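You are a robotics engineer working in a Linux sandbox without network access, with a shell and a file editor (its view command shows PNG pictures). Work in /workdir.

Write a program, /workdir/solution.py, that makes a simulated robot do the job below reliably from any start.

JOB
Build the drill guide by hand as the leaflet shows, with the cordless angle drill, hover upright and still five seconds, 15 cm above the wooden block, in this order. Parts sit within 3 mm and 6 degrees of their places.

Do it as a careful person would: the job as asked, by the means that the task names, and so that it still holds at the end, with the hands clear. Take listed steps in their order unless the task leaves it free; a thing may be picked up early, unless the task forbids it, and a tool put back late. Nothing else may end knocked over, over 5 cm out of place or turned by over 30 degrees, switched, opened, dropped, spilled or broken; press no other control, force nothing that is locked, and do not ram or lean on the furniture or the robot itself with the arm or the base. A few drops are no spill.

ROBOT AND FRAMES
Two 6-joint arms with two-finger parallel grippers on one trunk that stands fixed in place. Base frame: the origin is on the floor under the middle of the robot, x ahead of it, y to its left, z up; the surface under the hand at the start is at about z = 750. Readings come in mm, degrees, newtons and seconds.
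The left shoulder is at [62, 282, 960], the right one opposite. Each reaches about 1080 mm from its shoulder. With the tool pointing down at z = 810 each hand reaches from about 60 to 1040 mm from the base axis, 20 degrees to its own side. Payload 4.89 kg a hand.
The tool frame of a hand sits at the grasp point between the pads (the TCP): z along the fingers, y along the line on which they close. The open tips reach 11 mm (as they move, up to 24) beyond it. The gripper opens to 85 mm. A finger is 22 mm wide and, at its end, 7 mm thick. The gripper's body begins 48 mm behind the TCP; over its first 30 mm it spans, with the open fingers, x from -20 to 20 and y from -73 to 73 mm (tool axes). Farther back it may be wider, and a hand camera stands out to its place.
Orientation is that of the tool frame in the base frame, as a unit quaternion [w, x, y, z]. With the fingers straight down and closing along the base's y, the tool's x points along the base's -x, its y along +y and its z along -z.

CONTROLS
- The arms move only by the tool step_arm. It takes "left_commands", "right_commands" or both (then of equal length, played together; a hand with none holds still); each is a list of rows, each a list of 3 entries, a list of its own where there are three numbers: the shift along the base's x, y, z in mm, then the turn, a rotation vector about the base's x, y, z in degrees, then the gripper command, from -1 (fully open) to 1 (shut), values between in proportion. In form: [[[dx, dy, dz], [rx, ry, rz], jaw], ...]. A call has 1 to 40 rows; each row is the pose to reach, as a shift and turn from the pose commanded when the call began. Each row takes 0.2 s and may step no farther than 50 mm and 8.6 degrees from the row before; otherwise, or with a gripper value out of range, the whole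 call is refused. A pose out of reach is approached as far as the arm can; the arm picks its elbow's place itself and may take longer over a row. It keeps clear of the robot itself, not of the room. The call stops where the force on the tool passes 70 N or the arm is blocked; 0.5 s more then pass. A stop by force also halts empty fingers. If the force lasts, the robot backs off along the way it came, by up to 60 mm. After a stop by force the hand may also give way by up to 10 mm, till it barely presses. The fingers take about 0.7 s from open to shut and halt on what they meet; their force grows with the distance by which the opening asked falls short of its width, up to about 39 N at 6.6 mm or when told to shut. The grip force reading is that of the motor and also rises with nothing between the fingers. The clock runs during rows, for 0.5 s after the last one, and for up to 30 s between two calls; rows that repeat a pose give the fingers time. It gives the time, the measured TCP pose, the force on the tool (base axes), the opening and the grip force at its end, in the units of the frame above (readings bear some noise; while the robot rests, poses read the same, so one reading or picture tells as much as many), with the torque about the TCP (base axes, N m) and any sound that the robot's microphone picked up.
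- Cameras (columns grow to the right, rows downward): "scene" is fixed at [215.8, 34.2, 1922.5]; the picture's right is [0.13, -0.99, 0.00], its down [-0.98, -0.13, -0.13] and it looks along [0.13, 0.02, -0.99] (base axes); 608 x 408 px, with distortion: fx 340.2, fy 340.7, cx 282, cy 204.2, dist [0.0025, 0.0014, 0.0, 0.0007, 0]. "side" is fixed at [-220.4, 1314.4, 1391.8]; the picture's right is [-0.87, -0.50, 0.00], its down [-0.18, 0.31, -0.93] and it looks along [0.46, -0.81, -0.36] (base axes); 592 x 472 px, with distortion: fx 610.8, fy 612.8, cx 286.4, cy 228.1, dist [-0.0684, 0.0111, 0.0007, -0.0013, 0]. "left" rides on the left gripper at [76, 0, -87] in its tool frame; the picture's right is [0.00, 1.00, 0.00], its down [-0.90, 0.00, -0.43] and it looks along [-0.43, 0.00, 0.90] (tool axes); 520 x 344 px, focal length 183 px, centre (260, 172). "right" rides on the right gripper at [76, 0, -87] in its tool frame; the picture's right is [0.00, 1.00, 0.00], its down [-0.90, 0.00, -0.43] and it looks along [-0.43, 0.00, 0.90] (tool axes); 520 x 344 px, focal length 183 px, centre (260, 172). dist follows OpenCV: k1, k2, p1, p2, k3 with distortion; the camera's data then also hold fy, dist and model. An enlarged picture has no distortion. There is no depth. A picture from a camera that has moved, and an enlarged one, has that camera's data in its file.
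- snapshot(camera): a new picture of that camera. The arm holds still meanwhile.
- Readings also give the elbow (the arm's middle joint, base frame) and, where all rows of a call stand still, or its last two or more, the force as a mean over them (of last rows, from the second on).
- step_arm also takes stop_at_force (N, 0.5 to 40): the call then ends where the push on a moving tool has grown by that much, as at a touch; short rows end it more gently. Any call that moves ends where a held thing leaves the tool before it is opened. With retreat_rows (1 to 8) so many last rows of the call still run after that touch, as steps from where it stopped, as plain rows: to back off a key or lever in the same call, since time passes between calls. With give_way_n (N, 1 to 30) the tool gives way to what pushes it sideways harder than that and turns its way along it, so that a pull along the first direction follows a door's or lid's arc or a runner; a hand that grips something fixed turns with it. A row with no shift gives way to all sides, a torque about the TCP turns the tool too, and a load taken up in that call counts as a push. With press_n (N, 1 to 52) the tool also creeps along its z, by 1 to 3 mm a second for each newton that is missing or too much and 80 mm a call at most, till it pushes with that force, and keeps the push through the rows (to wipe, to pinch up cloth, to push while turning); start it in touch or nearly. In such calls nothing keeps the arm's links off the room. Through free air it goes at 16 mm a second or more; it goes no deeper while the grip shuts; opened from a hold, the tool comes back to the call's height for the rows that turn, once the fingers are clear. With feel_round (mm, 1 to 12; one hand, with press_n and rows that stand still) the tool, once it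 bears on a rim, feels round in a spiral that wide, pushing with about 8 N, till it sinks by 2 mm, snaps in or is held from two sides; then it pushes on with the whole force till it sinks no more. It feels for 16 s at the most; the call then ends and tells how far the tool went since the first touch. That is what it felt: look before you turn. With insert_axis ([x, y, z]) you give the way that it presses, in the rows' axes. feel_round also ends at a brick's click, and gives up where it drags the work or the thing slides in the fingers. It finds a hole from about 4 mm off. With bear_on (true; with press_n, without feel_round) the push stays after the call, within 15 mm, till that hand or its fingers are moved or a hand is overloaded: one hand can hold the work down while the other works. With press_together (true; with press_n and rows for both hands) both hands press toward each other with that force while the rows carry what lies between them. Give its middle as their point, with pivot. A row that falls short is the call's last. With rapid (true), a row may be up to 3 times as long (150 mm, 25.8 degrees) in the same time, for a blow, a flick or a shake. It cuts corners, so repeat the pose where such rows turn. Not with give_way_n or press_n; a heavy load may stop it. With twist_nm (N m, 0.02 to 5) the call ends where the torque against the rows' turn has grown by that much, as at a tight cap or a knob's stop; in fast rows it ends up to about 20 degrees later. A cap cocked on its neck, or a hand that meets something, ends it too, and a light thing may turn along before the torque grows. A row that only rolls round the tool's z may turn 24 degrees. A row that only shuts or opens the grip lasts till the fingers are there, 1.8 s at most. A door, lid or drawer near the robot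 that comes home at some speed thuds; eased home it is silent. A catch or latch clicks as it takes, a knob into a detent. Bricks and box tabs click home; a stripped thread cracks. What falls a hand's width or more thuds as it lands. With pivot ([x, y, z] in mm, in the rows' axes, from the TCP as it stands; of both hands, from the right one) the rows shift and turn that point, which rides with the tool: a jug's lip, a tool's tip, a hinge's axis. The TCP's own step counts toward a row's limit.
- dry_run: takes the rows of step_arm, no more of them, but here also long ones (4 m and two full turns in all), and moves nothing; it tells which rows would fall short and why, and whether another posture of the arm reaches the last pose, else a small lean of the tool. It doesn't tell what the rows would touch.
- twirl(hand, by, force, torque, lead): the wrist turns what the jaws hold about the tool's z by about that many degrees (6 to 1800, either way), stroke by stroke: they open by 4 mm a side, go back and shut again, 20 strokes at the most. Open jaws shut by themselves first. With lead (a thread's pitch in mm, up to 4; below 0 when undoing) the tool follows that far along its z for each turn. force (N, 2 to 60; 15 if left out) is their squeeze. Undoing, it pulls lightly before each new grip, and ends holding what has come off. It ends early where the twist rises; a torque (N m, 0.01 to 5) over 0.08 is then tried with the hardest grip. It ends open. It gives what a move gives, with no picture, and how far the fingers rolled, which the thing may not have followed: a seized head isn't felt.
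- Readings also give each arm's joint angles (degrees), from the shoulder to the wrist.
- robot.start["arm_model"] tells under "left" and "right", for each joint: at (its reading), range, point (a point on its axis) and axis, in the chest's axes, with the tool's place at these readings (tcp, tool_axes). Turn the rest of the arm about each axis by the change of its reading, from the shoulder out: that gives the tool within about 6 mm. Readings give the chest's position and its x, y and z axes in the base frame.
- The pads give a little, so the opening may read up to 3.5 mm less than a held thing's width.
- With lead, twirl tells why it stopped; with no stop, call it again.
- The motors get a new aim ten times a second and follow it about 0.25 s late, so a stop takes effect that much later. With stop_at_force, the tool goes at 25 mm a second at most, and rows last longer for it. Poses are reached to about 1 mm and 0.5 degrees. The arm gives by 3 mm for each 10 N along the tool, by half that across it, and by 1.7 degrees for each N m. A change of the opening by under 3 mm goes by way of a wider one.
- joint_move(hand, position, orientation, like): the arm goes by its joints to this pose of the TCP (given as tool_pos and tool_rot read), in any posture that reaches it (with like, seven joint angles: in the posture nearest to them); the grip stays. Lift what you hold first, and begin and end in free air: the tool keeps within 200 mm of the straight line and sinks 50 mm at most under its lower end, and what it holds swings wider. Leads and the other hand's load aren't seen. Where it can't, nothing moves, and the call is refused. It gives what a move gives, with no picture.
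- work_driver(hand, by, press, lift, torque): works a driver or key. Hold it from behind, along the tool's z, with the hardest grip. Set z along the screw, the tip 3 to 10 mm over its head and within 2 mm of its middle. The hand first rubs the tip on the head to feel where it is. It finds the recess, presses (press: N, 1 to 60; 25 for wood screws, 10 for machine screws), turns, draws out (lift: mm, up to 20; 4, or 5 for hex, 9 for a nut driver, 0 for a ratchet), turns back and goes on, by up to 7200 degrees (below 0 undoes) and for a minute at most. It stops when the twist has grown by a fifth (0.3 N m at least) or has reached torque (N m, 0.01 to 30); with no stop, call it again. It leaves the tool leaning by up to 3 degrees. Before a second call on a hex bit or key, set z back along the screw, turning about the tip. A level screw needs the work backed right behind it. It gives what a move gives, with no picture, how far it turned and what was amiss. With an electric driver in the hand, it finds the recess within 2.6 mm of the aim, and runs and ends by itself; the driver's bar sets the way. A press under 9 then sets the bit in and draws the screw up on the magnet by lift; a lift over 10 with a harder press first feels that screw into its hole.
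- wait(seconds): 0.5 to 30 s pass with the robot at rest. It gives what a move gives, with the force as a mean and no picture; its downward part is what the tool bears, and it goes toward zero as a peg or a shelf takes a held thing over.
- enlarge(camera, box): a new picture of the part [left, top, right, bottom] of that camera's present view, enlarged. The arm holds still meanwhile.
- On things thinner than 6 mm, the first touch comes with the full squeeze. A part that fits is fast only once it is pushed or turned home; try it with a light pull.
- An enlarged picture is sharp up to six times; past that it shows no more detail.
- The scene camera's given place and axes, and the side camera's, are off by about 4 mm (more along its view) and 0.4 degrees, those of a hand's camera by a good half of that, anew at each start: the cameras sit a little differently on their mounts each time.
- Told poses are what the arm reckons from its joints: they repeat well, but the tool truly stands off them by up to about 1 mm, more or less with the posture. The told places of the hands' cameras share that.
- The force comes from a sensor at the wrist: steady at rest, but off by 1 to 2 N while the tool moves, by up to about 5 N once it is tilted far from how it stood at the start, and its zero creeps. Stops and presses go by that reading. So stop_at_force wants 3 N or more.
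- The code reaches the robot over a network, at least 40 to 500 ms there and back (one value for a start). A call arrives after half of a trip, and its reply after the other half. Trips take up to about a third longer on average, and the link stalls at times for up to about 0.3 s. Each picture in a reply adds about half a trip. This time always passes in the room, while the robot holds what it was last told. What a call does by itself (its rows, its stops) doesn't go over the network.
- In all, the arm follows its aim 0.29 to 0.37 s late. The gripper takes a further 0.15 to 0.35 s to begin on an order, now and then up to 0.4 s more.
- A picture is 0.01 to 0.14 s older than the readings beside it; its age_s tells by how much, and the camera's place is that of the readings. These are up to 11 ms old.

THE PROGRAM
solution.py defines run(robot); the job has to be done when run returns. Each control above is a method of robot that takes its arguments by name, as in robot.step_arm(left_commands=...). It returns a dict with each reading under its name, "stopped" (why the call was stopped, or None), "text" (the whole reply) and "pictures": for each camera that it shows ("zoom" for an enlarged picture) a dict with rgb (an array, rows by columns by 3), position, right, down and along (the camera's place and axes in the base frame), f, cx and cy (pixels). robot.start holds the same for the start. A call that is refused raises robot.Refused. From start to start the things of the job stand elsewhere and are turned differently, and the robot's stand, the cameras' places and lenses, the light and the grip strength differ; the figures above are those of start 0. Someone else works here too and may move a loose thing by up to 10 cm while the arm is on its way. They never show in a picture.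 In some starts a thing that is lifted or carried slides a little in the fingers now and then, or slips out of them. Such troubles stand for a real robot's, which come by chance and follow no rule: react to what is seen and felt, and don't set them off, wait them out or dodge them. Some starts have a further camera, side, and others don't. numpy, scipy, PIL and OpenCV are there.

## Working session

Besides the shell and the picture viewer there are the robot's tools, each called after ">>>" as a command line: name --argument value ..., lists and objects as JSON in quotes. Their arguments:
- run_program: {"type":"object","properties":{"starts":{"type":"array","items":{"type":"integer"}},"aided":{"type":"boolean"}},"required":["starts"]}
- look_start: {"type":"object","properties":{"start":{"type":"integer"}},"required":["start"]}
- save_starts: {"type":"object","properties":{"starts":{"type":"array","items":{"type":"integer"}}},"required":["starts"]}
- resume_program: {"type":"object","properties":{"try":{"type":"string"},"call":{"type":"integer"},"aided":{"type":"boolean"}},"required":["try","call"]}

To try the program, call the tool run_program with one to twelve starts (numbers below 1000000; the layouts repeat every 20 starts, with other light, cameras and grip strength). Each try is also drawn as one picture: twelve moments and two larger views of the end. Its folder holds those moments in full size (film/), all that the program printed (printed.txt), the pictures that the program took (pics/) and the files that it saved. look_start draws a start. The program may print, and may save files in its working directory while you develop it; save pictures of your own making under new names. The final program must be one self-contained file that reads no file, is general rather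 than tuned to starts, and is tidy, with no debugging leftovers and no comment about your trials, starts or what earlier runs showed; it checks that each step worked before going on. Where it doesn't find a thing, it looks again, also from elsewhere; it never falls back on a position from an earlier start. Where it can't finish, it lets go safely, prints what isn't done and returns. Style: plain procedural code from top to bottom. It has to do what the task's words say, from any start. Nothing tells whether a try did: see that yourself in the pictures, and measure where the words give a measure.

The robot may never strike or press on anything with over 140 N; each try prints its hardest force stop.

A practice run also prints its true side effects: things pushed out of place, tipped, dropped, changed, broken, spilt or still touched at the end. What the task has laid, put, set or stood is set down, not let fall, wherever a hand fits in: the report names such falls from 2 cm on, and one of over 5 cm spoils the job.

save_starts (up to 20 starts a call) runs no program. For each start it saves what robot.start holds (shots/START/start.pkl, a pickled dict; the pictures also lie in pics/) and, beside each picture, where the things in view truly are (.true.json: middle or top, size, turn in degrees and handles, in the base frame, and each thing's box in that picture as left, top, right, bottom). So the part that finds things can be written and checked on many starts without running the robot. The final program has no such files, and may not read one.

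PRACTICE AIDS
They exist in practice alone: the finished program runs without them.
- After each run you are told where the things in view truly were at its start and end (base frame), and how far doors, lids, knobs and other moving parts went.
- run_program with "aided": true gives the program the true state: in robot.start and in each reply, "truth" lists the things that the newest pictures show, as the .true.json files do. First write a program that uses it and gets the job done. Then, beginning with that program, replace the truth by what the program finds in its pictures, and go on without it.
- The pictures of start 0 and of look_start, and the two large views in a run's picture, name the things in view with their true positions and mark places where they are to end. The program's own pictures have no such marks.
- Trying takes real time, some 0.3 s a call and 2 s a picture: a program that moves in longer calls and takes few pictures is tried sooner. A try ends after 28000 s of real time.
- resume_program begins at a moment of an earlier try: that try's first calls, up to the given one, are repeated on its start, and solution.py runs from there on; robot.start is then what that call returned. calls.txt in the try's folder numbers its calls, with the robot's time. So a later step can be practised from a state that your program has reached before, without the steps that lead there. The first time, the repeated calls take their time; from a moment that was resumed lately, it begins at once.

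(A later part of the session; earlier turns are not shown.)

```bash
cd /workdir && cat src/e_fit.py src/f_plan.py
```

```text
# ---------------------------------------------------------------- fitting shapes to pictures

def sample(image, pixels):
    flat = pixels.reshape(-1, 2).astype(np.float32)
    padded = np.resize(flat, (-(-len(flat) // 1000), 1000, 2))
    values = cv2.remap(image, padded, None, cv2.INTER_LINEAR)
    return values.reshape(-1, *image.shape[2:])[:len(flat)].reshape(*pixels.shape[:-1], *image.shape[2:])


def tones(view):
    """Brightness, redness and yellowness on log scales, so that exposure and colour cast only shift them."""
    if "tones" not in view:
        red, green, blue = np.moveaxis(np.log(cv2.GaussianBlur(view["rgb"].astype(np.float32), (0, 0), 0.7) + 25), -1, 0)
        view["tones"] = np.dstack([(red + green + blue) / 3, red - green, green - blue])
    return view["tones"]


def edge_field(view):
    """The colour gradient's power and doubled direction in units of the grain, and the light for undoing gamma."""
    if "edges" not in view:
        red, green, blue = np.moveaxis(cv2.GaussianBlur(view["rgb"].astype(np.float32), (0, 0), 0.7), -1, 0)
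        grey = (red + green + blue) / 3
        image = np.dstack([grey, cv2.GaussianBlur(2.5 * np.dstack([red - green, green - blue]), (0, 0), 0.9)])
        dx, dy = cv2.Scharr(image, -1, 1, 0) / 32, cv2.Scharr(image, -1, 0, 1) / 32
        field = np.dstack([(dx * dx + dy * dy).sum(-1), (dx * dx - dy * dy).sum(-1), (2 * dx * dy).sum(-1)])
        grain = np.float32(3 * np.percentile(field[..., 0], 35) + 0.5)
        view["edges"] = np.dstack([field / grain, (grey + 20) ** 2])
    return view["edges"]


def edge_normals(view, pose, samples):
    """Where outline samples fall in a view, the normals there, and how little each is foreshortened."""
    pixels = project(view, carry(pose, samples[:, :3]))
    along = project(view, carry(pose, samples[:, :3] + 0.1 * samples[:, 3:])) - pixels
    length = np.linalg.norm(along, axis=1)
    return pixels, unit(along)[:, ::-1] * (1, -1), length / length.max()


def doubled(normals):
    return np.c_[normals[:, 0] ** 2 - normals[:, 1] ** 2, 2 * normals[:, 0] * normals[:, 1]]


def nearest_edges(view, pixels, normals, reach):
    """For each point, the offset along its normal to the likeliest edge, and that edge's clarity from 0 to 1."""
    offsets = np.arange(-np.ceil(reach) - 1, np.ceil(reach) + 1.1, 0.5)
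    lines = pixels[:, None] + offsets[:, None] * normals[:, None]
    sideways = (normals[:, ::-1] * (1, -1))[:, None]
    field = sum(sample(edge_field(view), lines + step * sideways) for step in (-1.5, 0, 1.5)) / 3
    power = np.maximum((field[..., 1:3] * doubled(normals)[:, None]).sum(-1), 0)
    clarity = (power / (field[..., 0] + 1e-6)) ** 3 * power / (power + 1)
    power *= field[..., 3]
    before, at, after = power[:, :-2], power[:, 1:-1], power[:, 2:]
    merit = ((at > before) & (at >= after)) * clarity[:, 1:-1] * at ** 0.1 * np.exp(-(offsets[1:-1] / reach) ** 2)
    rows, best = np.arange(len(pixels)), merit.argmax(1)
    before, at, after = before[rows, best], at[rows, best], after[rows, best]
    fine = np.clip(0.25 * (after - before) / np.maximum(2 * at - before - after, 1e-9), -0.5, 0.5)
    return offsets[best + 1] + fine, clarity[rows, best + 1] * (merit[rows, best] > 0)


def nudged(pose, frame, change):
    """The pose after a shift and a turn that are given in another frame."""
    return frame @ pose_of(change[:3], turn(change[3:6])) @ np.linalg.inv(frame) @ pose


def fit(shape, guess, views, give, reach, frame=None, screens=(), slack=0.4):
    """Pull a shape's outline onto the edges in the views. Returns the pose and the share of outline seen.

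    give: how far the guess may be off in each shift and turn of frame. reach: how far to look for edges.
    slack: how far each view may be off by itself.
    """
    frame = guess if frame is None else frame
    spread = np.r_[give, np.full(2 * len(views), slack)]
    state, score = np.zeros(len(spread)), 0.0
    for narrowing in (1, 0.8, 0.6, 0.4, 0.25, 0.15, 0.1, 0, 0):
        pose = nudged(guess, frame, state)
        nearby = np.array([nudged(guess, frame, state[:6] + step) for step in 0.01 * np.eye(6)])
        stiffness, pull, seen, whole = np.diag(spread ** -2.0), -state / spread ** 2, 0.0, 1e-6
        for i, view in enumerate(views):
            samples = outline(shape, pose, view, screens)
            if len(samples) < 8:
                continue
            pixels, normals, weight = edge_normals(view, pose, samples)
            scale = view["f"] / max((carry(pose, samples[:, :3].mean(0)) - view["pose"][:3, 3]) @ view["pose"][:3, 2], 1)
            window, own = max(narrowing * reach * scale, 1.5, 0.35 * scale), slice(6 + 2 * i, 8 + 2 * i)
            offset, clarity = nearest_edges(view, pixels + scale * state[own], normals, window)
            slope = np.zeros((len(samples), len(state)))
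            slope[:, :6] = ((project(view, carry(nearby, samples[:, :3])) - pixels) * normals).sum(-1).T / 0.01 / scale
            slope[:, own] = normals
            trust = weight * clarity / (1 + (offset / (0.7 * window)) ** 2) ** 2
            sure = 300 / weight.sum() / max(1, (2 * window / scale))
            stiffness += sure * slope.T @ (trust[:, None] * slope)
            pull += sure * slope.T @ (trust * offset / scale)
            seen, whole = seen + (weight * clarity * (np.abs(offset) < 0.8 * window)).sum(), whole + weight.sum()
        state += np.linalg.solve(stiffness, pull)
        score = seen / whole
    return nudged(guess, frame, state), score


# ---------------------------------------------------------------- keeping clear

def skin(solids, spacing):
    """Points spread over the surfaces of solids."""
    points = []
    for pose, half, is_round in solids:
        grid = np.array(list(itertools.product(*(np.linspace(-1, 1, int(np.ceil(2 * h / spacing)) + 1) for h in half))))
        grid = grid[np.abs(grid).max(1) > 0.999]
        if is_round:
            grid[:, :2] = unit(grid[:, :2]) * np.abs(grid[:, :2]).max(1, keepdims=True)
        points.append(carry(pose, grid * half))
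    return np.concatenate(points)


def solids_of(thing):
    return placed(SHAPES[thing["kind"]]["solids"], thing["pose"])


def others(job, *left_out):
    """The solids of all known things but these and the one in the hand."""
    left_out += (job["held"],)
    return [s for thing in job["things"] if not any(thing is t for t in left_out) for s in solids_of(thing)]


def the(job, kind):
    return next(thing for thing in job["things"] if thing["kind"] == kind)


def holds(job, kind):
    return job["held"] is not None and job["held"]["kind"] == kind


def rod_between(a, b, radius):
    along = unit(b - a)
    across = unit(np.cross(along, (0.3, 1, 0.1)))
    at = pose_of(a, np.array([across, np.cross(along, across), along]).T)
    return rod(radius, -0.8 * radius, np.linalg.norm(b - a) + 0.8 * radius, at)


def other_hand(hand):
    return HANDS[1 - HANDS.index(hand)]


def surroundings(job, hand):
    """The work top, what may stand beside it, the robot's shelf with the arms' feet, and the other arm."""
    other = other_hand(hand)
    tool = parking_pose(job, other) if job.get("alone") else tool_pose(job, other)
    shoulder, elbow_out, elbow, _, knuckle, wrist = solve_arm(job["arm"][other], tool[None])[1][0]
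    feet = [rod(85, -170, 85, pose_of(arm["foot"])) for arm in job["arm"].values()]
    return [box((-2000, 2000), (-2000, 2000), (0, job["sheet"])), *job["fence"],
            box((-300, 195), (-600, 600), (0, shoulder[2] - 150)), *feet, rod_between(shoulder, elbow_out, 95),
            rod_between(elbow, knuckle, 85), rod_between(wrist, tool[:3, 3], 100)]


def limb_balls(chain, along):
    """Middles and radii of balls that fill an arm's links, eight to a link, for a stack of postures."""
    shoulder, elbow_out, elbow, fore_end, knuckle, wrist = np.moveaxis(chain, 1, 0)
    limbs = [(shoulder, elbow_out), (elbow, fore_end), (fore_end + 0.15 * (fore_end - knuckle), knuckle),
             (knuckle + 0.25 * (knuckle - wrist), wrist), (wrist - 25 * along, wrist + 60 * along)]
    return np.concatenate([np.linspace(a, b, 8) for a, b in limbs]), np.repeat((62, 50, 48, 46, 46), 8)[:, None]


def nearness(gap, soft):
    return np.where(gap < 0, np.inf, 2 * np.exp(-np.abs(gap) / soft))


def crowding(job, hand, poses, solids, width=None, load=None):
    """A cost for each tool pose: 0 in free air, more near things or joint limits, infinite where it can't be.

    load: points of a carried thing in the tool frame.
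    """
    _, chain, play = solve_arm(job["arm"][hand], poses)
    balls, radii = limb_balls(chain, poses[:, :3, 2])
    cost = nearness(play - 4, 10)
    for point in ((85, 0, -100), (0, 0, -30)):
        cost += nearness((np.linalg.norm(balls - carry(poses, point), axis=-1) - radii)[:16].min(0) - 75, 8)
    solids, free = solids + surroundings(job, hand), np.isfinite(cost)
    cost[free] += nearness((distance_to(solids, balls[4:, free]) - radii[4:]).min(0) - 12, 15)
    if load is not None:
        ends = carry(poses, load[::len(load) // 60 + 1])
        cost += nearness((np.linalg.norm(balls[:32, :, None] - ends, axis=-1).min(2) - radii[:32]).min(0) - 15, 10)
    fingers, links, body = hand_solids(opening(job, hand) if width is None else width)
    groups = [(skin(body, 20), 9, 12), (skin(links, 18), 4, 6), (skin(fingers, 7), 0.8, 2)]
    for points, least, soft in groups + ([] if load is None else [(load, 8, 10)]):
        free = np.isfinite(cost)
        cost[free] += nearness(distance_to(solids, carry(poses[free], points)).min(1) - least, soft)
    return cost


def load_points(job):
    held = job["held"]
    return None if held is None else carry(held["grip"], skin(SHAPES[held["kind"]]["solids"], 15))


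def wrist_path(job, hand, start, goal):
    """The tool's orientation as a function of the share turned, and the degrees that it sweeps.

    The wrist turns joint by joint, and straightens while the camera swings past the forearm. The drill stays upright.
    """
    ends = solve_arm(job["arm"][hand], np.array([start, goal]))[0]
    angles, middling = np.linspace(*ends, 41), np.minimum(2 - np.abs(np.linspace(-2, 2, 41)), 1)
    if ends[:, 5].min() < -45 < ends[:, 5].max():
        angles[:, 4] -= np.maximum(angles[:, 4] - 97, 0) * middling * min(np.ptp(ends[:, 5]) / 60, 1)
    axes = Rotation.from_matrix([start[:3, :3], goal[:3, :3]] if holds(job, "drill")
                                else [tool_axes(job["arm"][hand], row) for row in angles])
    swept = np.r_[0, np.cumsum(np.degrees((axes[1:] * axes[:-1].inv()).magnitude()) + 1e-6)]
    return Slerp(swept / swept[-1], axes), swept[-1]


def route_poses(places, wrist, step):
    """Poses along straight legs through these places. With over two legs, the wrist is still on the first and last."""
    axes_at, sweep = wrist
    turned = [[0, 1], [0, 0.5, 1], [0, 0, 1, 1], [0, 0, 0.5, 1, 1]][len(places) - 2]
    rows = np.maximum(np.linalg.norm(np.diff(places, axis=0), axis=1) / step, 0.01)
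    marks = np.r_[0, np.cumsum(np.maximum(rows, np.diff(turned) * sweep / 7.5))]
    along = marks[-1] * eased(marks[-1], 0, 1)
    return np.array([pose_of([np.interp(mark, marks, column) for column in places.T], axes)
                     for mark, axes in zip(along, axes_at(np.interp(along, marks, turned)).as_matrix())])


def ways_between(job, hand, start, goal):
    """Ways from one tool pose to another, as a cost and the places passed, cheapest first. Odd detours come last."""
    a, b = start[:3, 3], goal[:3, 3]
    behind_a, behind_b = carry(start, -130 * UP), carry(goal, -130 * UP)
    plain, odd, dice = [[], [behind_a, behind_b]], [], np.random.default_rng(0)
    for height in job["sheet"] + np.array([150, 220, 300, 400, 480, 560]):
        over_a, over_b = np.r_[a[:2], max(height, a[2])], np.r_[b[:2], max(height, b[2])]
        middle = np.r_[job["arm"][hand]["foot"][:2] * (1, 0.6) + (380, 0), height]
        plain += [[over_a, over_b], [(over_a + over_b) / 4 + middle / 2], [middle], [over_a, middle],
                  [middle, over_b], [over_a, middle, over_b], [behind_a, middle, behind_b]]
        odd += [via + dice.normal(0, (100, 100, 30), (len(via), 3)) for via in plain[-7:] * 3]
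    ways = [(extra, np.array([a, *via, b])) for extra, family in ((0, plain), (3, odd)) for via in family]
    ways = [(extra + np.linalg.norm(np.diff(way, axis=0), axis=1).sum() / 300, way) for extra, way in ways]
    return sorted(ways, key=lambda way: way[0])


def find_route(job, hand, goal, step):
    """The poses along the shortest way to the goal that keeps well clear of everything, or None."""
    start, solids, load = job["aim"][hand], others(job), load_points(job)
    wrist, at_ends = wrist_path(job, hand, start, goal), crowding(job, hand, np.array([start, goal]), solids, load=load)
    best, lowest = None, np.inf
    for length, way in ways_between(job, hand, start, goal):
        if length >= lowest - 0.2 or np.isinf(at_ends[1]):
            break
        poses = route_poses(way, wrist, 20.0)
        cost = crowding(job, hand, poses, solids, load=load)
        from_ends = np.linalg.norm(poses[:, :3, 3] - way[[0, -1], None], axis=-1)
        if np.isinf(at_ends[0]):
            cost[from_ends[0] < 30] = 0
        excused = np.minimum(at_ends, 8) @ np.exp(-from_ends / 40)
        total = length + 2 * max((cost - excused).max(), 0)
        if total < lowest:
            best, lowest = way, total
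    return None if best is None else route_poses(best, wrist, step)


def travel(job, hand, goal):
    """Go to a pose round the known things. Returns whether the tool got there."""
    poses = find_route(job, hand, goal, 42.0 if job["held"] is None else 28.0)
    if poses is None: say(job, "   NO ROUTE", job["aim"][hand][:3, 3], goal[:3, 3])  #DEV
    arrived = poses is not None and play_poses(job, hand, poses) is None
    check_hold(job)
    return arrived


def parking_pose(job, hand):
    """Up and to the side, with the camera turned toward the work."""
    return pose_of((420, -SIDE[hand] * 500, job["sheet"] + 480), turn((SIDE[hand] * 22, 0, 0)) @ DOWNWARD)


def park(job, hand):
    goal = parking_pose(job, hand)
    return gap_between(tool_pose(job, hand), goal)[0] < 20 or travel(job, hand, goal)


def view_poses(job, hand, points, screens, distances):
    """Tool poses whose camera sees these points, the directions they are seen from, and a cost for each."""
    mount, target = CAMERA_MOUNT, points.mean(0)
    leans = [np.eye(3)] + [turn(turn((0, 0, way)) @ (lean, 0, 0)) for lean in (20, 38) for way in range(0, 360, 45)]
    sights = [(-0.55, -0.3, 1), (0.55, -0.3, 1)] if holds(job, "bar") else [(0, -0.3, 1)]
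    poses, cost = [], []
    for lean, yaw, distance, sight in itertools.product(leans, range(0, 360, 30), distances, sights):
        axes = lean @ turn((0, 0, yaw)) @ DOWNWARD
        poses.append(pose_of(target - axes @ carry(mount, distance * unit(sight)), axes))
        cost.append(1.5 * np.log(distance / distances[0]))
    poses, (fingers, links, _) = np.array(poses), hand_solids(opening(job, hand))
    in_hand = [] if job["held"] is None else placed(SHAPES[job["held"]["kind"]]["solids"], job["held"]["grip"])
    eyes, in_tool = carry(poses, mount[:3, 3]), carry(np.linalg.inv(poses), points)
    pixels = project(dict(job["lens"][hand], pose=mount), in_tool)
    unseen = hidden(screens, points, eyes[:, None]) | hidden(fingers + links + in_hand, in_tool, mount[:3, 3])
    unseen |= ((pixels < 0) | (pixels > size_of(job["lens"][hand]))).any(-1)
    cost = np.array(cost) + 12 * unseen.mean(1) + 4 * crowding(job, hand, poses, others(job), load=load_points(job))
    return poses, unit(eyes - target), cost


def joint_travel(job, hand, poses):
    angles = solve_arm(job["arm"][hand], np.concatenate([poses, [job["aim"][hand]]]))[0]
    return np.abs(angles[:-1] - angles[-1]).max(1)


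def go_to_best(job, hand, poses, cost):
    """Travel to the cheapest of these poses that has a clear way to it. Returns its index, or None."""
    for i in np.argsort(cost)[:5]:
        if np.isfinite(cost[i]) and travel(job, hand, poses[i]):
            return i
    return None


def angle_to(directions, direction):
    return np.degrees(np.arccos(np.clip(directions @ direction, -1, 1)))
```

```bash
cd /workdir && cat src/g_find.py src/h_grip.py
```

```text
# ---------------------------------------------------------------- finding the things

CELL = 2.5
GROUND = np.dstack([*np.mgrid[100:1200:CELL, -700:700:CELL], np.zeros((440, 560))])  # a grid over the arms' reach
COLOURS = {  # lowest and highest brightness, redness and yellowness, as against the plywood's
    "red": ((-5, 0.3, -1), (5, 5, 1)),
    "gold": ((-1.4, -0.08, 0.12), (5, 0.5, 5)),
    "black": ((-5, -0.35, -0.55), (-0.4, 0.12, -0.05)),
    "steel": ((-0.8, -0.25, -0.35), (5, 0.1, -0.03)),
}


def agreement(view, blur):
    """Doubled edge directions of about unit length on clear edges, spread over blur pixels."""
    key = ("agreement", round(blur, 1))
    if key not in view:
        field = cv2.GaussianBlur(edge_field(view), (0, 0), 1.0)
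        view[key] = cv2.GaussianBlur(field[..., 1:3] / (field[..., :1] + 1.5), (0, 0), key[1])
    return view[key]


def slide_to_edges(shape, pose, views, reach, screens=(), step=1.0, plane=np.eye(3)[:2]):
    """The best shift of a pose within a plane, by how well its outline lies along edges; and that measure."""
    steps = np.arange(-reach, reach + step / 2, step)
    shifts = np.array(list(itertools.product(steps, steps))) @ plane
    merit = np.zeros(len(shifts))
    for view in views:
        samples = outline(shape, pose, view, screens)
        if len(samples) >= 8:
            samples = samples[::1 + len(samples) // 200]
            _, normals, weight = edge_normals(view, pose, samples)
            points = carry(pose, samples[:, :3])
            scale = view["f"] / np.linalg.norm(points.mean(0) - view["pose"][:3, 3])
            field = sample(agreement(view, max(round(0.4 * step * scale), 0.5)), project(view, points + shifts[:, None]))
            merit += (field * doubled(normals)).sum(-1) @ weight / weight.sum() / len(views)
    return shifted(pose, shifts[merit.argmax()]), merit.max()


def least_score(kind):
    return {"post": 0.25, "drill": 0.3}.get(kind, 0.4)


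def level_axis(pose):
    """The same pose of a lying part, spun so that its y axis is level."""
    y = unit(np.cross(UP, pose[:3, 2]))
    return pose_of(pose[:3, 3], np.array([np.cross(y, pose[:3, 2]), y, pose[:3, 2]]).T)


def is_lying(pose):
    return 45 < lean_of(pose) < 135


def refine(kind, guess, views, screens, slack):
    """Fit a loose thing, leaving it the freedom that it has where it rests."""
    shape = SHAPES[kind]
    if kind == "bar":
        return fit(shape, guess, views, (4, 4, 4, 8, 4, 3), 4 + slack, None, screens, slack)
    if "profile" not in shape:
        return fit(shape, guess, views, (4, 4, 0.1, 0.01, 0.01, 3), 3 + slack, None, screens, slack)
    if not is_lying(guess):
        return fit(shape, guess, views, (3, 3, 0.5, 0.1, 0.1, 0.01), 2 + slack, None, screens, slack)
    shoulder = guess @ pose_of(shape["seat"] * UP)
    pose, score = fit(shape, guess, views, (1, 3, 3, 6, 6, 0.01), 2.5 + slack, shoulder, screens, slack)
    return level_axis(pose), score


def best_fit(kind, guesses, views, screens, reach, slack):
    """Slide each guess onto the edges, refine the likeliest ones, and return the best pose with its score."""
    slid = [slide_to_edges(SHAPES[kind], guess, views, reach, screens, reach / 8) for guess in guesses]
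    slid.sort(key=lambda result: -result[1])
    fits = [refine(kind, pose, views, screens, slack) for pose, _ in slid[:4]]
    return max(fits, key=lambda result: result[1], default=(None, 0.0))


def seen_at(view, image, points):
    """What an image of a view shows at these points; not a number outside the picture."""
    pixels = project(view, points)
    inside = ((pixels > 0) & (pixels < size_of(view) - 1)).all(-1, keepdims=True)
    return np.where(inside, sample(image, pixels), np.nan)


def level_edges(views, height):
    """The doubled edge directions on which the views agree, on the ground grid at this height."""
    field = np.zeros((*GROUND.shape[:2], 2), np.float32)
    for view in views:
        dx, dy = np.gradient(seen_at(view, tones(view), GROUND + height * UP) * (1, 2, 2), axis=(0, 1))
        power = (dx * dx + dy * dy).sum(-1, keepdims=True) + 0.025 ** 2
        field += np.nan_to_num(np.dstack([(dx * dx - dy * dy).sum(-1), (2 * dx * dy).sum(-1)]) / power)
    return field - cv2.GaussianBlur(field, (0, 0), 5)


def match_top_face(shape, views, height):
    """The level pose at this height at which the top face of a box best matches the edges in the views."""
    face = shape["edged"][0]
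    middle = carry(face[0], face[1] * UP)
    samples = np.concatenate(box_outline(face, middle + 1000 * UP, CELL)) - np.r_[middle, 0, 0, 0]
    half = int(np.linalg.norm(face[1][:2]) / CELL) + 2
    field = cv2.GaussianBlur(level_edges(views, height + middle[2]), (0, 0), 0.5 + half / 100)
    matches = []
    for yaw in range(0, 180, 2):
        spin, kernel = turn((0, 0, yaw)).T, np.zeros((2 * half + 1, 2 * half + 1, 2), np.float32)
        cells = np.round(samples[:, :3] @ spin / CELL).astype(int) + half
        np.add.at(kernel, (cells[:, 0], cells[:, 1]), -doubled(samples[:, 3:] @ spin))
        merit = sum(cv2.filter2D(field[..., i], -1, kernel[..., i], borderType=cv2.BORDER_CONSTANT) for i in (0, 1))
        matches.append((merit.max(), *GROUND.reshape(-1, 3)[merit.argmax(), :2], height + middle[2], yaw))
    return [flat_pose(*max(matches)[1:]) @ flat_pose(0, 0, 0, flip) @ pose_of(-middle) for flip in (0, 180)]


def inside_sheet(job, points):
    """How far inside the rim of the plywood sheet these points are, seen from above."""
    return (SHEET_BODY[0][1][:2] - np.abs(carry(np.linalg.inv(job["plywood"]), points)[..., :2])).min(-1)


def fence_round(job):
    """Room for whatever stands at the sheet's rim or beyond it, but not toward the robot or right by a known thing."""
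    plywood, known = job["plywood"], skin(others(job), 20)
    sides = [plywood @ flat_pose(0, 0, 0, spin) @ pose_of((320, 0, 0)) for spin in range(0, 360, 90)]
    fence = []
    for side in sides:
        if side[:2, 0] @ unit(plywood[:2, 3]) > -0.45:
            inner = max(carry(np.linalg.inv(side), known)[:, 0].max() + 20, -45)
            fence += placed([box((inner, 400), (-320, 320), (0, 75)), box((max(inner, 35), 400), (-320, 320), (0, 255))], side)
    return fence


def resting_places(job, points):
    """These points, put down onto the sheet, the board or the block."""
    ground = points * (1, 1, 0)
    places = ground + job["sheet"] * UP
    for solid in solids_of(the(job, "board")) + solids_of(the(job, "block")):
        top = corners([solid])[:, 2].max()
        places[distance_to([solid], ground + (top - 1) * UP) < 0, 2] = top
    return places


def colour_map(job, views, colour, points, screens):
    """How well the views agree that these points have the colour. Grey and black count only against the sheet."""
    (low, high), rows = COLOURS[colour], []
    for view in views:
        shade = seen_at(view, tones(view), points)
        shade -= np.nanmedian(shade[inside_sheet(job, points) > 40], axis=0)
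        likeness = np.clip(np.minimum(shade - low, high - shade) / (0.25, 0.1, 0.07), 0, 1).prod(-1)
        likely = np.flatnonzero(likeness > 0)
        if colour in ("steel", "black"):
            behind = ray_to_height(view, project(view, points[likely]), job["sheet"])
            likeness[likely[inside_sheet(job, behind) < 8]] = np.nan
        rows.append(likeness)
    likely = np.flatnonzero(np.nansum(rows, axis=0) > 0.2)
    for view, likeness in zip(views, rows):
        likeness[likely[hidden(screens + view["screens"], points[likely], view["pose"][:3, 3])]] = np.nan
    return (np.nansum(rows, axis=0) / (np.isfinite(rows).sum(0) + 0.7)) ** 2


def coloured_spots(job, views, colour, heights, size, screens):
    """Patches of this colour and size at these heights above their resting places, the likeliest first."""
    places = resting_places(job, GROUND)
    inside = inside_sheet(job, places)
    layers = np.zeros((len(heights), *inside.shape))
    layers[:, inside > -60] = [colour_map(job, views, colour, places[inside > -60] + h * UP, screens) for h in heights]
    patches = ndimage.gaussian_filter(layers, (0, size / CELL / 4, size / CELL / 4)).max(0)
    merit, spots = patches * np.clip(inside / 100, 0.2, 1), []
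    while len(spots) < 5 and merit.max() > 0.04:
        peak = np.unravel_index(merit.argmax(), merit.shape)
        labels = ndimage.label(patches > 0.45 * patches[peak])[0]
        patch = places[labels == labels[peak], :2]
        (xx, xy), (_, yy) = np.cov(patch.T, ddof=0)
        spots.append({"peak": places[peak], "merit": merit[peak], "middle": patch.mean(0),
                      "yaw": np.degrees(np.arctan2(2 * xy, xx - yy)) / 2})
        merit[(labels == labels[peak]) | (np.linalg.norm(GROUND - GROUND[peak], axis=-1) < size)] = 0
    return spots


def overview(job):
    """Wide views of the work top from four places, which change from one survey to the next."""
    middle = np.r_[job["plywood"][:2, 3], job["sheet"]]
    ahead, aside = ((0, 0), (0, 0), (90, 90), (0, 0), (90, -90))[job["surveys"] % 5]
    job["surveys"] += 1
    area, views = middle + corners([box((-385, 385), (-400, 400), (0, 1))]), []
    leeway = np.array(list(itertools.product((0, -60, 60, -130, 130), (0, -80, 80), (0, -60))))
    job["tag"] = "wide"  #DEV
    for x, y in ((-250, 230), (40 + ahead, 180)):
        for hand in (job["hand"], other_hand(job["hand"])):
            tools = np.array([pose_of(middle + place, turn((SIDE[hand] * 8, 4 + place[0] / 13, 0)) @ DOWNWARD)
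                              for place in leeway + (x, aside - SIDE[hand] * y, 530)])
            cost = np.linalg.norm(leeway, axis=1) / 60 + crowding(job, hand, tools, others(job))
            if go_to_best(job, hand, tools, cost) is not None:
                views.append(look(job, hand, area))
    require(len(views) >= 2, "the hands can't get over the work top")
    return views


def add_thing(job, kind, pose, score):
    say(job, "  found", kind, brief(pose), round(score, 2))  #DEV
    require(score > 0.15, "the %s wasn't found" % kind)
    job["things"] = [thing for thing in job["things"] if thing["kind"] != kind] + [{"kind": kind, "pose": pose}]


def find_block(job, views):
    """Its holes tell which way round it lies. Once they are filled, it is taken to have turned the lesser way."""
    guesses = match_top_face(SHAPES["block"], views, job["sheet"] + BLOCK_HEIGHT)
    if fitted_parts(job):
        before = the(job, "block")["pose"]
        pose = min(guesses, key=lambda guess: gap_between(guess, before)[1])
        if (np.array(gap_between(pose, before)) > (6, 3)).any():
            say(job, "  block moved", brief(pose), brief(before))  #DEV
            move_block(job, pose)
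        return
    slid = max((slide_to_edges(BLOCK_HOLES, guess, views, 8) for guess in guesses), key=lambda result: result[1])[0]
    pose = fit(BLOCK_HOLES, slid, views, (4, 4, 0.1, 0.01, 0.01, 3), 4, slack=2.5)[0]
    add_thing(job, "block", pose, refine("block", pose, views, [], 2.5)[1])


def find_large_things(job, views):
    job["plywood"] = match_top_face(SHAPES["sheet"], views, job["sheet"])[0]
    find_block(job, views)
    add_thing(job, "board", *best_fit("board", match_top_face(SHAPES["board"], views, job["sheet"]), views, [], 8, 2.5))
    guesses = [flat_pose(*spot["middle"], job["sheet"], yaw)
               for spot in coloured_spots(job, views, "black", (45,), 70, [])[:1] for yaw in range(0, 360, 8)]
    add_thing(job, "drill", *best_fit("drill", guesses, views, [], 32, 2.5))
    if not fitted_parts(job, "bar"):
        leans = [pose_of(height * UP, turn((0, pitch, 0)) @ turn((roll, 0, 0)))
                 for height, pitch, roll in itertools.product((8, 15, 23), (-7, 0, 7), (-38, -20, 0, 20, 38))]
        guesses = [flat_pose(*spot["middle"], level, spot["yaw"]) @ lean
                   for spot in coloured_spots(job, views, "red", (15,), 30, [])[:1]
                   for level in {job["sheet"], spot["peak"][2]} for lean in leans]
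        add_thing(job, "bar", *best_fit("bar", guesses, views, [], 16, 2.5))
    job["fence"] = fence_round(job)


def stances(shape, place):
    """The ways in which a turned part can rest with its thick part over this place."""
    thick = pose_of(-(shape["seat"] + shape["head"]) / 2 * UP)
    lying = [pose_of(place + (shape["width"] / 2 + 0.5) * UP, turn((0, 0, yaw)) @ turn((0, shape["lies at"], 0))) @ thick
             for yaw in range(0, 360, 10)]
    return [pose_of(place), pose_of(place + shape["length"] * UP, turn((0, 180, 0)))] + lying


def around(place):
    """The room that a turned part may take up at this resting place."""
    return place + corners([box((-45, 45), (-45, 45), (1, 20)), box((-18, 18), (-18, 18), (1, 78))])


def find_turned_parts(job, views, kind):
    """Pick out likely spots by colour, then tell by its outline whether a part is there and how it rests."""
    shape, wanted = SHAPES[kind], len(SLOTS[kind])
    screens = [(pose, half + 3, is_round) for pose, half, is_round in others(job)]
    heights = shape["width"] / 2, (shape["seat"] + shape["head"]) / 2
    for spot in coloured_spots(job, views, shape["colour"], heights, shape["width"], screens):
        found = [thing for thing in job["things"] if thing["kind"] == kind and not thing.get("doubted")]
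        if len(found) < wanted and distance_to(others(job), spot["peak"] + np.outer(heights, UP)).min() > 3:
            job["tag"] = "spot " + kind  #DEV
            close = [look(job, hand, around(spot["peak"])) for hand in HANDS]
            pose, score = best_fit(kind, stances(shape, spot["peak"]), close, others(job), 10, 0.7)
            say(job, "  spot", kind, spot["peak"], spot["merit"].round(2), brief(pose), round(score, 2))  #DEV
            if score > max(0.15, 0.04 / spot["merit"]) and distance_to(others(job), carry(pose, heights[1] * UP)) > 5:
                job["things"].append({"kind": kind, "pose": pose})
    for doubted in [thing for thing in fitted_parts(job, kind) if thing.get("doubted")]:
        if sum(thing["kind"] == kind for thing in job["things"]) > wanted:
            job["things"] = [thing for thing in job["things"] if thing is not doubted]


def survey(job):
    """Find all that isn't fitted yet."""
    views = overview(job)
    find_large_things(job, views)
    job["things"] = [thing for thing in job["things"] if "slot" in thing or "profile" not in SHAPES[thing["kind"]]]
    for kind in ("black bushing", "gold bushing", "post"):
        find_turned_parts(job, views, kind)
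    job["fence"] = fence_round(job)


# ---------------------------------------------------------------- choosing a grip

def grip_pose(tip_place, axes, width):
    return pose_of(np.asarray(tip_place) - fingertip(width) * axes[:, 2], axes)


def turned_part_grips(shape, lying, aboves, pasts):
    """Grips on the thick part: tool pose in the part's frame, width held, gap a side before closing, cost.

    The pads come down to a height above the shoulder, and reach a distance past the axis.
    """
    grips, width, along = [], shape["width"], np.linspace(shape["seat"], shape["head"], 25)
    spins = (0, 180) if lying else range(0, 360, 15)
    pitches = range(-90, 91, 15) if lying else (0, -15, 15, -30, 30, -45, 45, -65, 65)
    for spin, pitch, above, past in itertools.product(spins, pitches, aboves, pasts):
        sine, cosine = np.sin(np.radians(pitch)), np.cos(np.radians(pitch))
        tip = (-np.sign(pitch) * (past - 11 * cosine), 0, shape["seat"] + above + 11 * abs(sine))
        tool = flat_pose(0, 0, 0, spin) @ grip_pose(tip, turn((0, 180 + pitch, 0)), width)
        on_pad = carry(np.linalg.inv(tool), along[:, None] * UP)
        held = np.ptp(along) * np.mean((np.abs(on_pad[:, 0]) < 11) & (on_pad[:, 2] < fingertip(width)))
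        cost = abs(pitch) / 30 + 0.3 * max(10 - held, 0) + 0.8 * (above < 0)
        if held > 4:
            grips += [(tool, width, 8, cost), (tool, width, 4, cost + 1)]
    return grips


def bar_grips():
    grips = []
    for along, spin, pitch, roll, depth in itertools.product((0, -19, 19, -38, 38), (0, 180), (0, -20, 20),
                                                             (0, -8, 8), (12, 9.5, 7, 5)):
        axes = turn((roll, 0, 0)) @ turn((0, 0, spin)) @ turn((0, 180 + pitch, 0))
        tool = grip_pose((along, 0, 7 - depth), axes, 36)
        cost = abs(along) / 25 + abs(pitch) / 15 + abs(roll) / 6 + (12 - depth) ** 2 / 14
        grips += [(tool, 36.0, gap, cost + extra) for gap, extra in ((7, 0), (3, 1))]
    return grips


def end_to_end_grips(shape):
    """Grips on a lying part that close along its axis."""
    grips = []
    for spin, pitch, past in itertools.product((-90, 90), range(-45, 46, 15), (2, 3.5, 5, 6.5, 8)):
        leaning = turn((0, 90 - shape["lies at"], 0)) @ turn((0, 0, pitch))
        tip = shape["length"] / 2 * UP + leaning @ (past, pitch / 9, 0)
        tool = grip_pose(tip, leaning @ turn((0, 90, 0)) @ turn((0, 0, spin)), shape["length"])
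        grips.append((tool, shape["length"], 5, 4 + abs(pitch) / 30 + (8 - past) / 3))
    return grips


def drill_grips():
    """Grips round the handle, well below the trigger: from behind or from either side."""
    grips = []
    for (spin, width), dip, flip in itertools.product(((0, 37.0), (90, 50.0), (-90, 50.0)), (0, 10, 20, 30), (0, 180)):
        axes = turn((0, 0, spin)) @ turn((0, 90 + dip, 0)) @ turn((0, 0, flip))
        tool = grip_pose(HANDLE[:3, 3] + 123 * UP + 19 * axes[:, 2], axes, width)
        grips.append((tool, width, 16, 0.5 * (spin != 0) + dip / 60))
    return grips


def grips_for(thing, goal):
    """A part that is to stand must be gripped from its head's side; one that is to lie may be gripped any way."""
    if thing["kind"] in ("drill", "bar"):
        return drill_grips() if thing["kind"] == "drill" else bar_grips()
    shape, lying = SHAPES[thing["kind"]], is_lying(thing["pose"])
    reaches = ((2.5, -3), (6, 7.5, 9)) if lying else ((1,), (9,)) if is_lying(goal) else ((2.5,), (11,))
    grips = turned_part_grips(shape, lying, *reaches)
    if is_lying(goal):
        over = pose_of((shape["seat"] + shape["head"]) * UP, turn((180, 0, 0)))
        grips += [(over @ tool, *rest) for tool, *rest in grips] + (end_to_end_grips(shape) if lying else [])
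    return grips


def spins_of(kind):
    """The turns about its own axis that leave a thing as good as the same."""
    return [flat_pose(0, 0, 0, spin) for spin in range(0, 360, {"drill": 360, "bar": 180}.get(kind, 15))]


def cost_of_arriving(job, hand, thing, tools, width):
    """The cost of letting go at each of these tool poses, come to from above and left along the fingers."""
    solids, cost = others(job, thing), np.zeros(len(tools))
    for share, back, up, gap in ((1, 0, 0, RELEASE_GAP), (0.3, STAND_OFF, 0, RELEASE_GAP), (0.3, 0, 50, 0)):
        free = np.isfinite(cost)
        poses = pose_of(up * UP) @ tools[free] @ pose_of(-back * UP)
        cost[free] += share * crowding(job, hand, poses, solids, width + 2 * gap)
    return cost


def short_of_seat(thing, grip):
    """How far above its seat a part must be let go, if the pads reach below its shoulder."""
    shape = SHAPES[thing["kind"]]
    if "seat" not in shape:
        return 0.0
    pads = carry(np.linalg.inv(grip), corners(hand_solids(shape["width"])[0]))
    return max(shape["seat"] + 1.2 - pads[:, 2].min(), 0.0)


def cost_of_taking(job, hand, thing, tools, width, gap):
    """The cost of coming to each of these tool poses along the fingers, closing them there, and lifting."""
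    rest = others(job, thing)
    in_the_way = others(job) if thing["kind"] == "drill" else rest
    cost = np.zeros(len(tools))
    for share, back, up, is_open in ((1, 0, 0, True), (0.2, STAND_OFF / 3, 0, True), (0.3, STAND_OFF, 0, True),
                                     (0.2, 0, 0, False), (0.3, 0, 40, False)):
        free = np.isfinite(cost)
        poses = pose_of(up * UP) @ tools[free] @ pose_of(-back * UP)
        cost[free] += share * crowding(job, hand, poses, in_the_way if is_open else rest, width + 2 * gap * is_open)
    return cost


def choose_grip(job, hand, thing, goals):
    """The best plan by which this hand can take the thing and bring it to one of the goals.

    A goal has a pose, a cost and, if it is a seat in the guide, a slot.
    """
    tools, widths, gaps, cost = (np.array(column) for column in zip(*grips_for(thing, goals[0]["pose"])))
    for width, gap in set(zip(widths, gaps)):
        group = (widths == width) & (gaps == gap)
        cost[group] += cost_of_taking(job, hand, thing, thing["pose"] @ tools[group], width, gap)
        if thing["kind"] == "drill" and job["drill's place"] is not None:
            cost[group] += cost_of_arriving(job, hand, thing, job["drill's place"] @ tools[group], width + gap)
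    ends = np.array([goal["pose"] @ spin for goal in goals for spin in spins_of(thing["kind"])])
    best, good_enough, tried = {"cost": np.inf}, np.inf, set()
    for i in np.argsort(cost):
        if cost[i] >= good_enough:
            break
        apart_from_spin = tuple(np.round([*tools[i, 2], np.hypot(*tools[i, :2, 3])], 2))
        if apart_from_spin in tried:
            continue
        tried.add(apart_from_spin)
        short = short_of_seat(thing, np.linalg.inv(tools[i])) if "slot" in goals[0] else 0.0
        arrival = cost_of_arriving(job, hand, thing, pose_of(short * UP) @ ends @ tools[i], widths[i])
        rest = arrival.reshape(len(goals), -1).min(1) + [goal["cost"] for goal in goals]
        if cost[i] + rest.min() < best["cost"]:
            best = {"thing": thing, "hand": hand, "goal": goals[rest.argmin()], "tool": tools[i], "width": widths[i],
                    "gap": gaps[i], "cost": cost[i] + rest.min()}
            good_enough = cost[i] + 0.3 * arrival.min()
    return best


def places_on_sheet(job):
    places = GROUND[::8, ::8].reshape(-1, 3) + job["sheet"] * UP
    return places[inside_sheet(job, places) > 90]


def stopovers(job, kind):
    """Goals on the open sheet for a part that can't be fitted in one grip: standing, or lying with room at its head."""
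    if "profile" not in SHAPES[kind]:
        return []
    solids, places, standing, lying = others(job) + job["fence"], places_on_sheet(job), [], []
    room = np.minimum(distance_to(solids, places), distance_to(solids, places + 240 * UP) / 2)
    for _ in range(3):
        upright, _, *level = stances(SHAPES[kind], places[room.argmax()])
        standing, lying = standing + [upright], lying + level[::4]
        room = np.minimum(room, np.linalg.norm(places - places[room.argmax()], axis=1) / 2)
    lying.sort(key=lambda pose: 60 * pose[:2, 2] @ unit(pose[:2, 3])
               - min(distance_to(solids, carry(pose, 200 * UP) + 200 * UP), 150))
    return [[{"pose": pose, "cost": cost} for pose in poses]
            for poses, cost in ((standing, 5.0), (lying[:6], 12.0), (lying[6:], 25.0))]


def places_aside(job, drill):
    """Goals at which the drill can stand for a while, far from the loose parts and the guide."""
    busy = np.array([thing["pose"][:3, 3] for thing in job["things"] if thing["kind"] not in ("drill", "board")])
    solids, foot, goals = others(job, drill) + job["fence"], skin([BATTERY], 15), []
    for place, yaw in itertools.product(places_on_sheet(job), (0, -35, 35)):
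        pose = flat_pose(*place, yaw_of(drill["pose"]) + yaw)
        if gap_between(pose, drill["pose"])[0] > 150 and distance_to(solids, carry(pose, foot)).min() > 15:
            goals.append({"pose": pose, "cost": 2000 / np.linalg.norm(busy - place, axis=1).min() + abs(yaw) / 100})
    require(goals, "there is no room to set the drill aside")
    return sorted(goals, key=lambda goal: goal["cost"])[:300]


def choose_plan(job, things, goal_lists):
    """Which of these things to take, how, and where to. With no way to do it, only a thing and a hand near it."""
    best, lowest = {"thing": things[0], "hand": "left" if things[0]["pose"][1, 3] > 0 else "right"}, np.inf
    for goals, thing, hand in itertools.product(goal_lists, things, (job["hand"], other_hand(job["hand"]))):
        extra = ((hand != job["hand"]) + 0.7 * (thing.get("measured by") != hand)
                 + 0.8 * job["failed"].count((thing["kind"], hand)))
        if extra + goals[0]["cost"] < lowest:
            plan = choose_grip(dict(job, alone=True), hand, thing, goals)
            say(job, "   option", thing["kind"], thing["pose"][:3, 3], hand, extra, round(plan["cost"], 2))  #DEV
            if plan["cost"] + extra < lowest:
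                best, lowest = plan, plan["cost"] + extra
    return best
```

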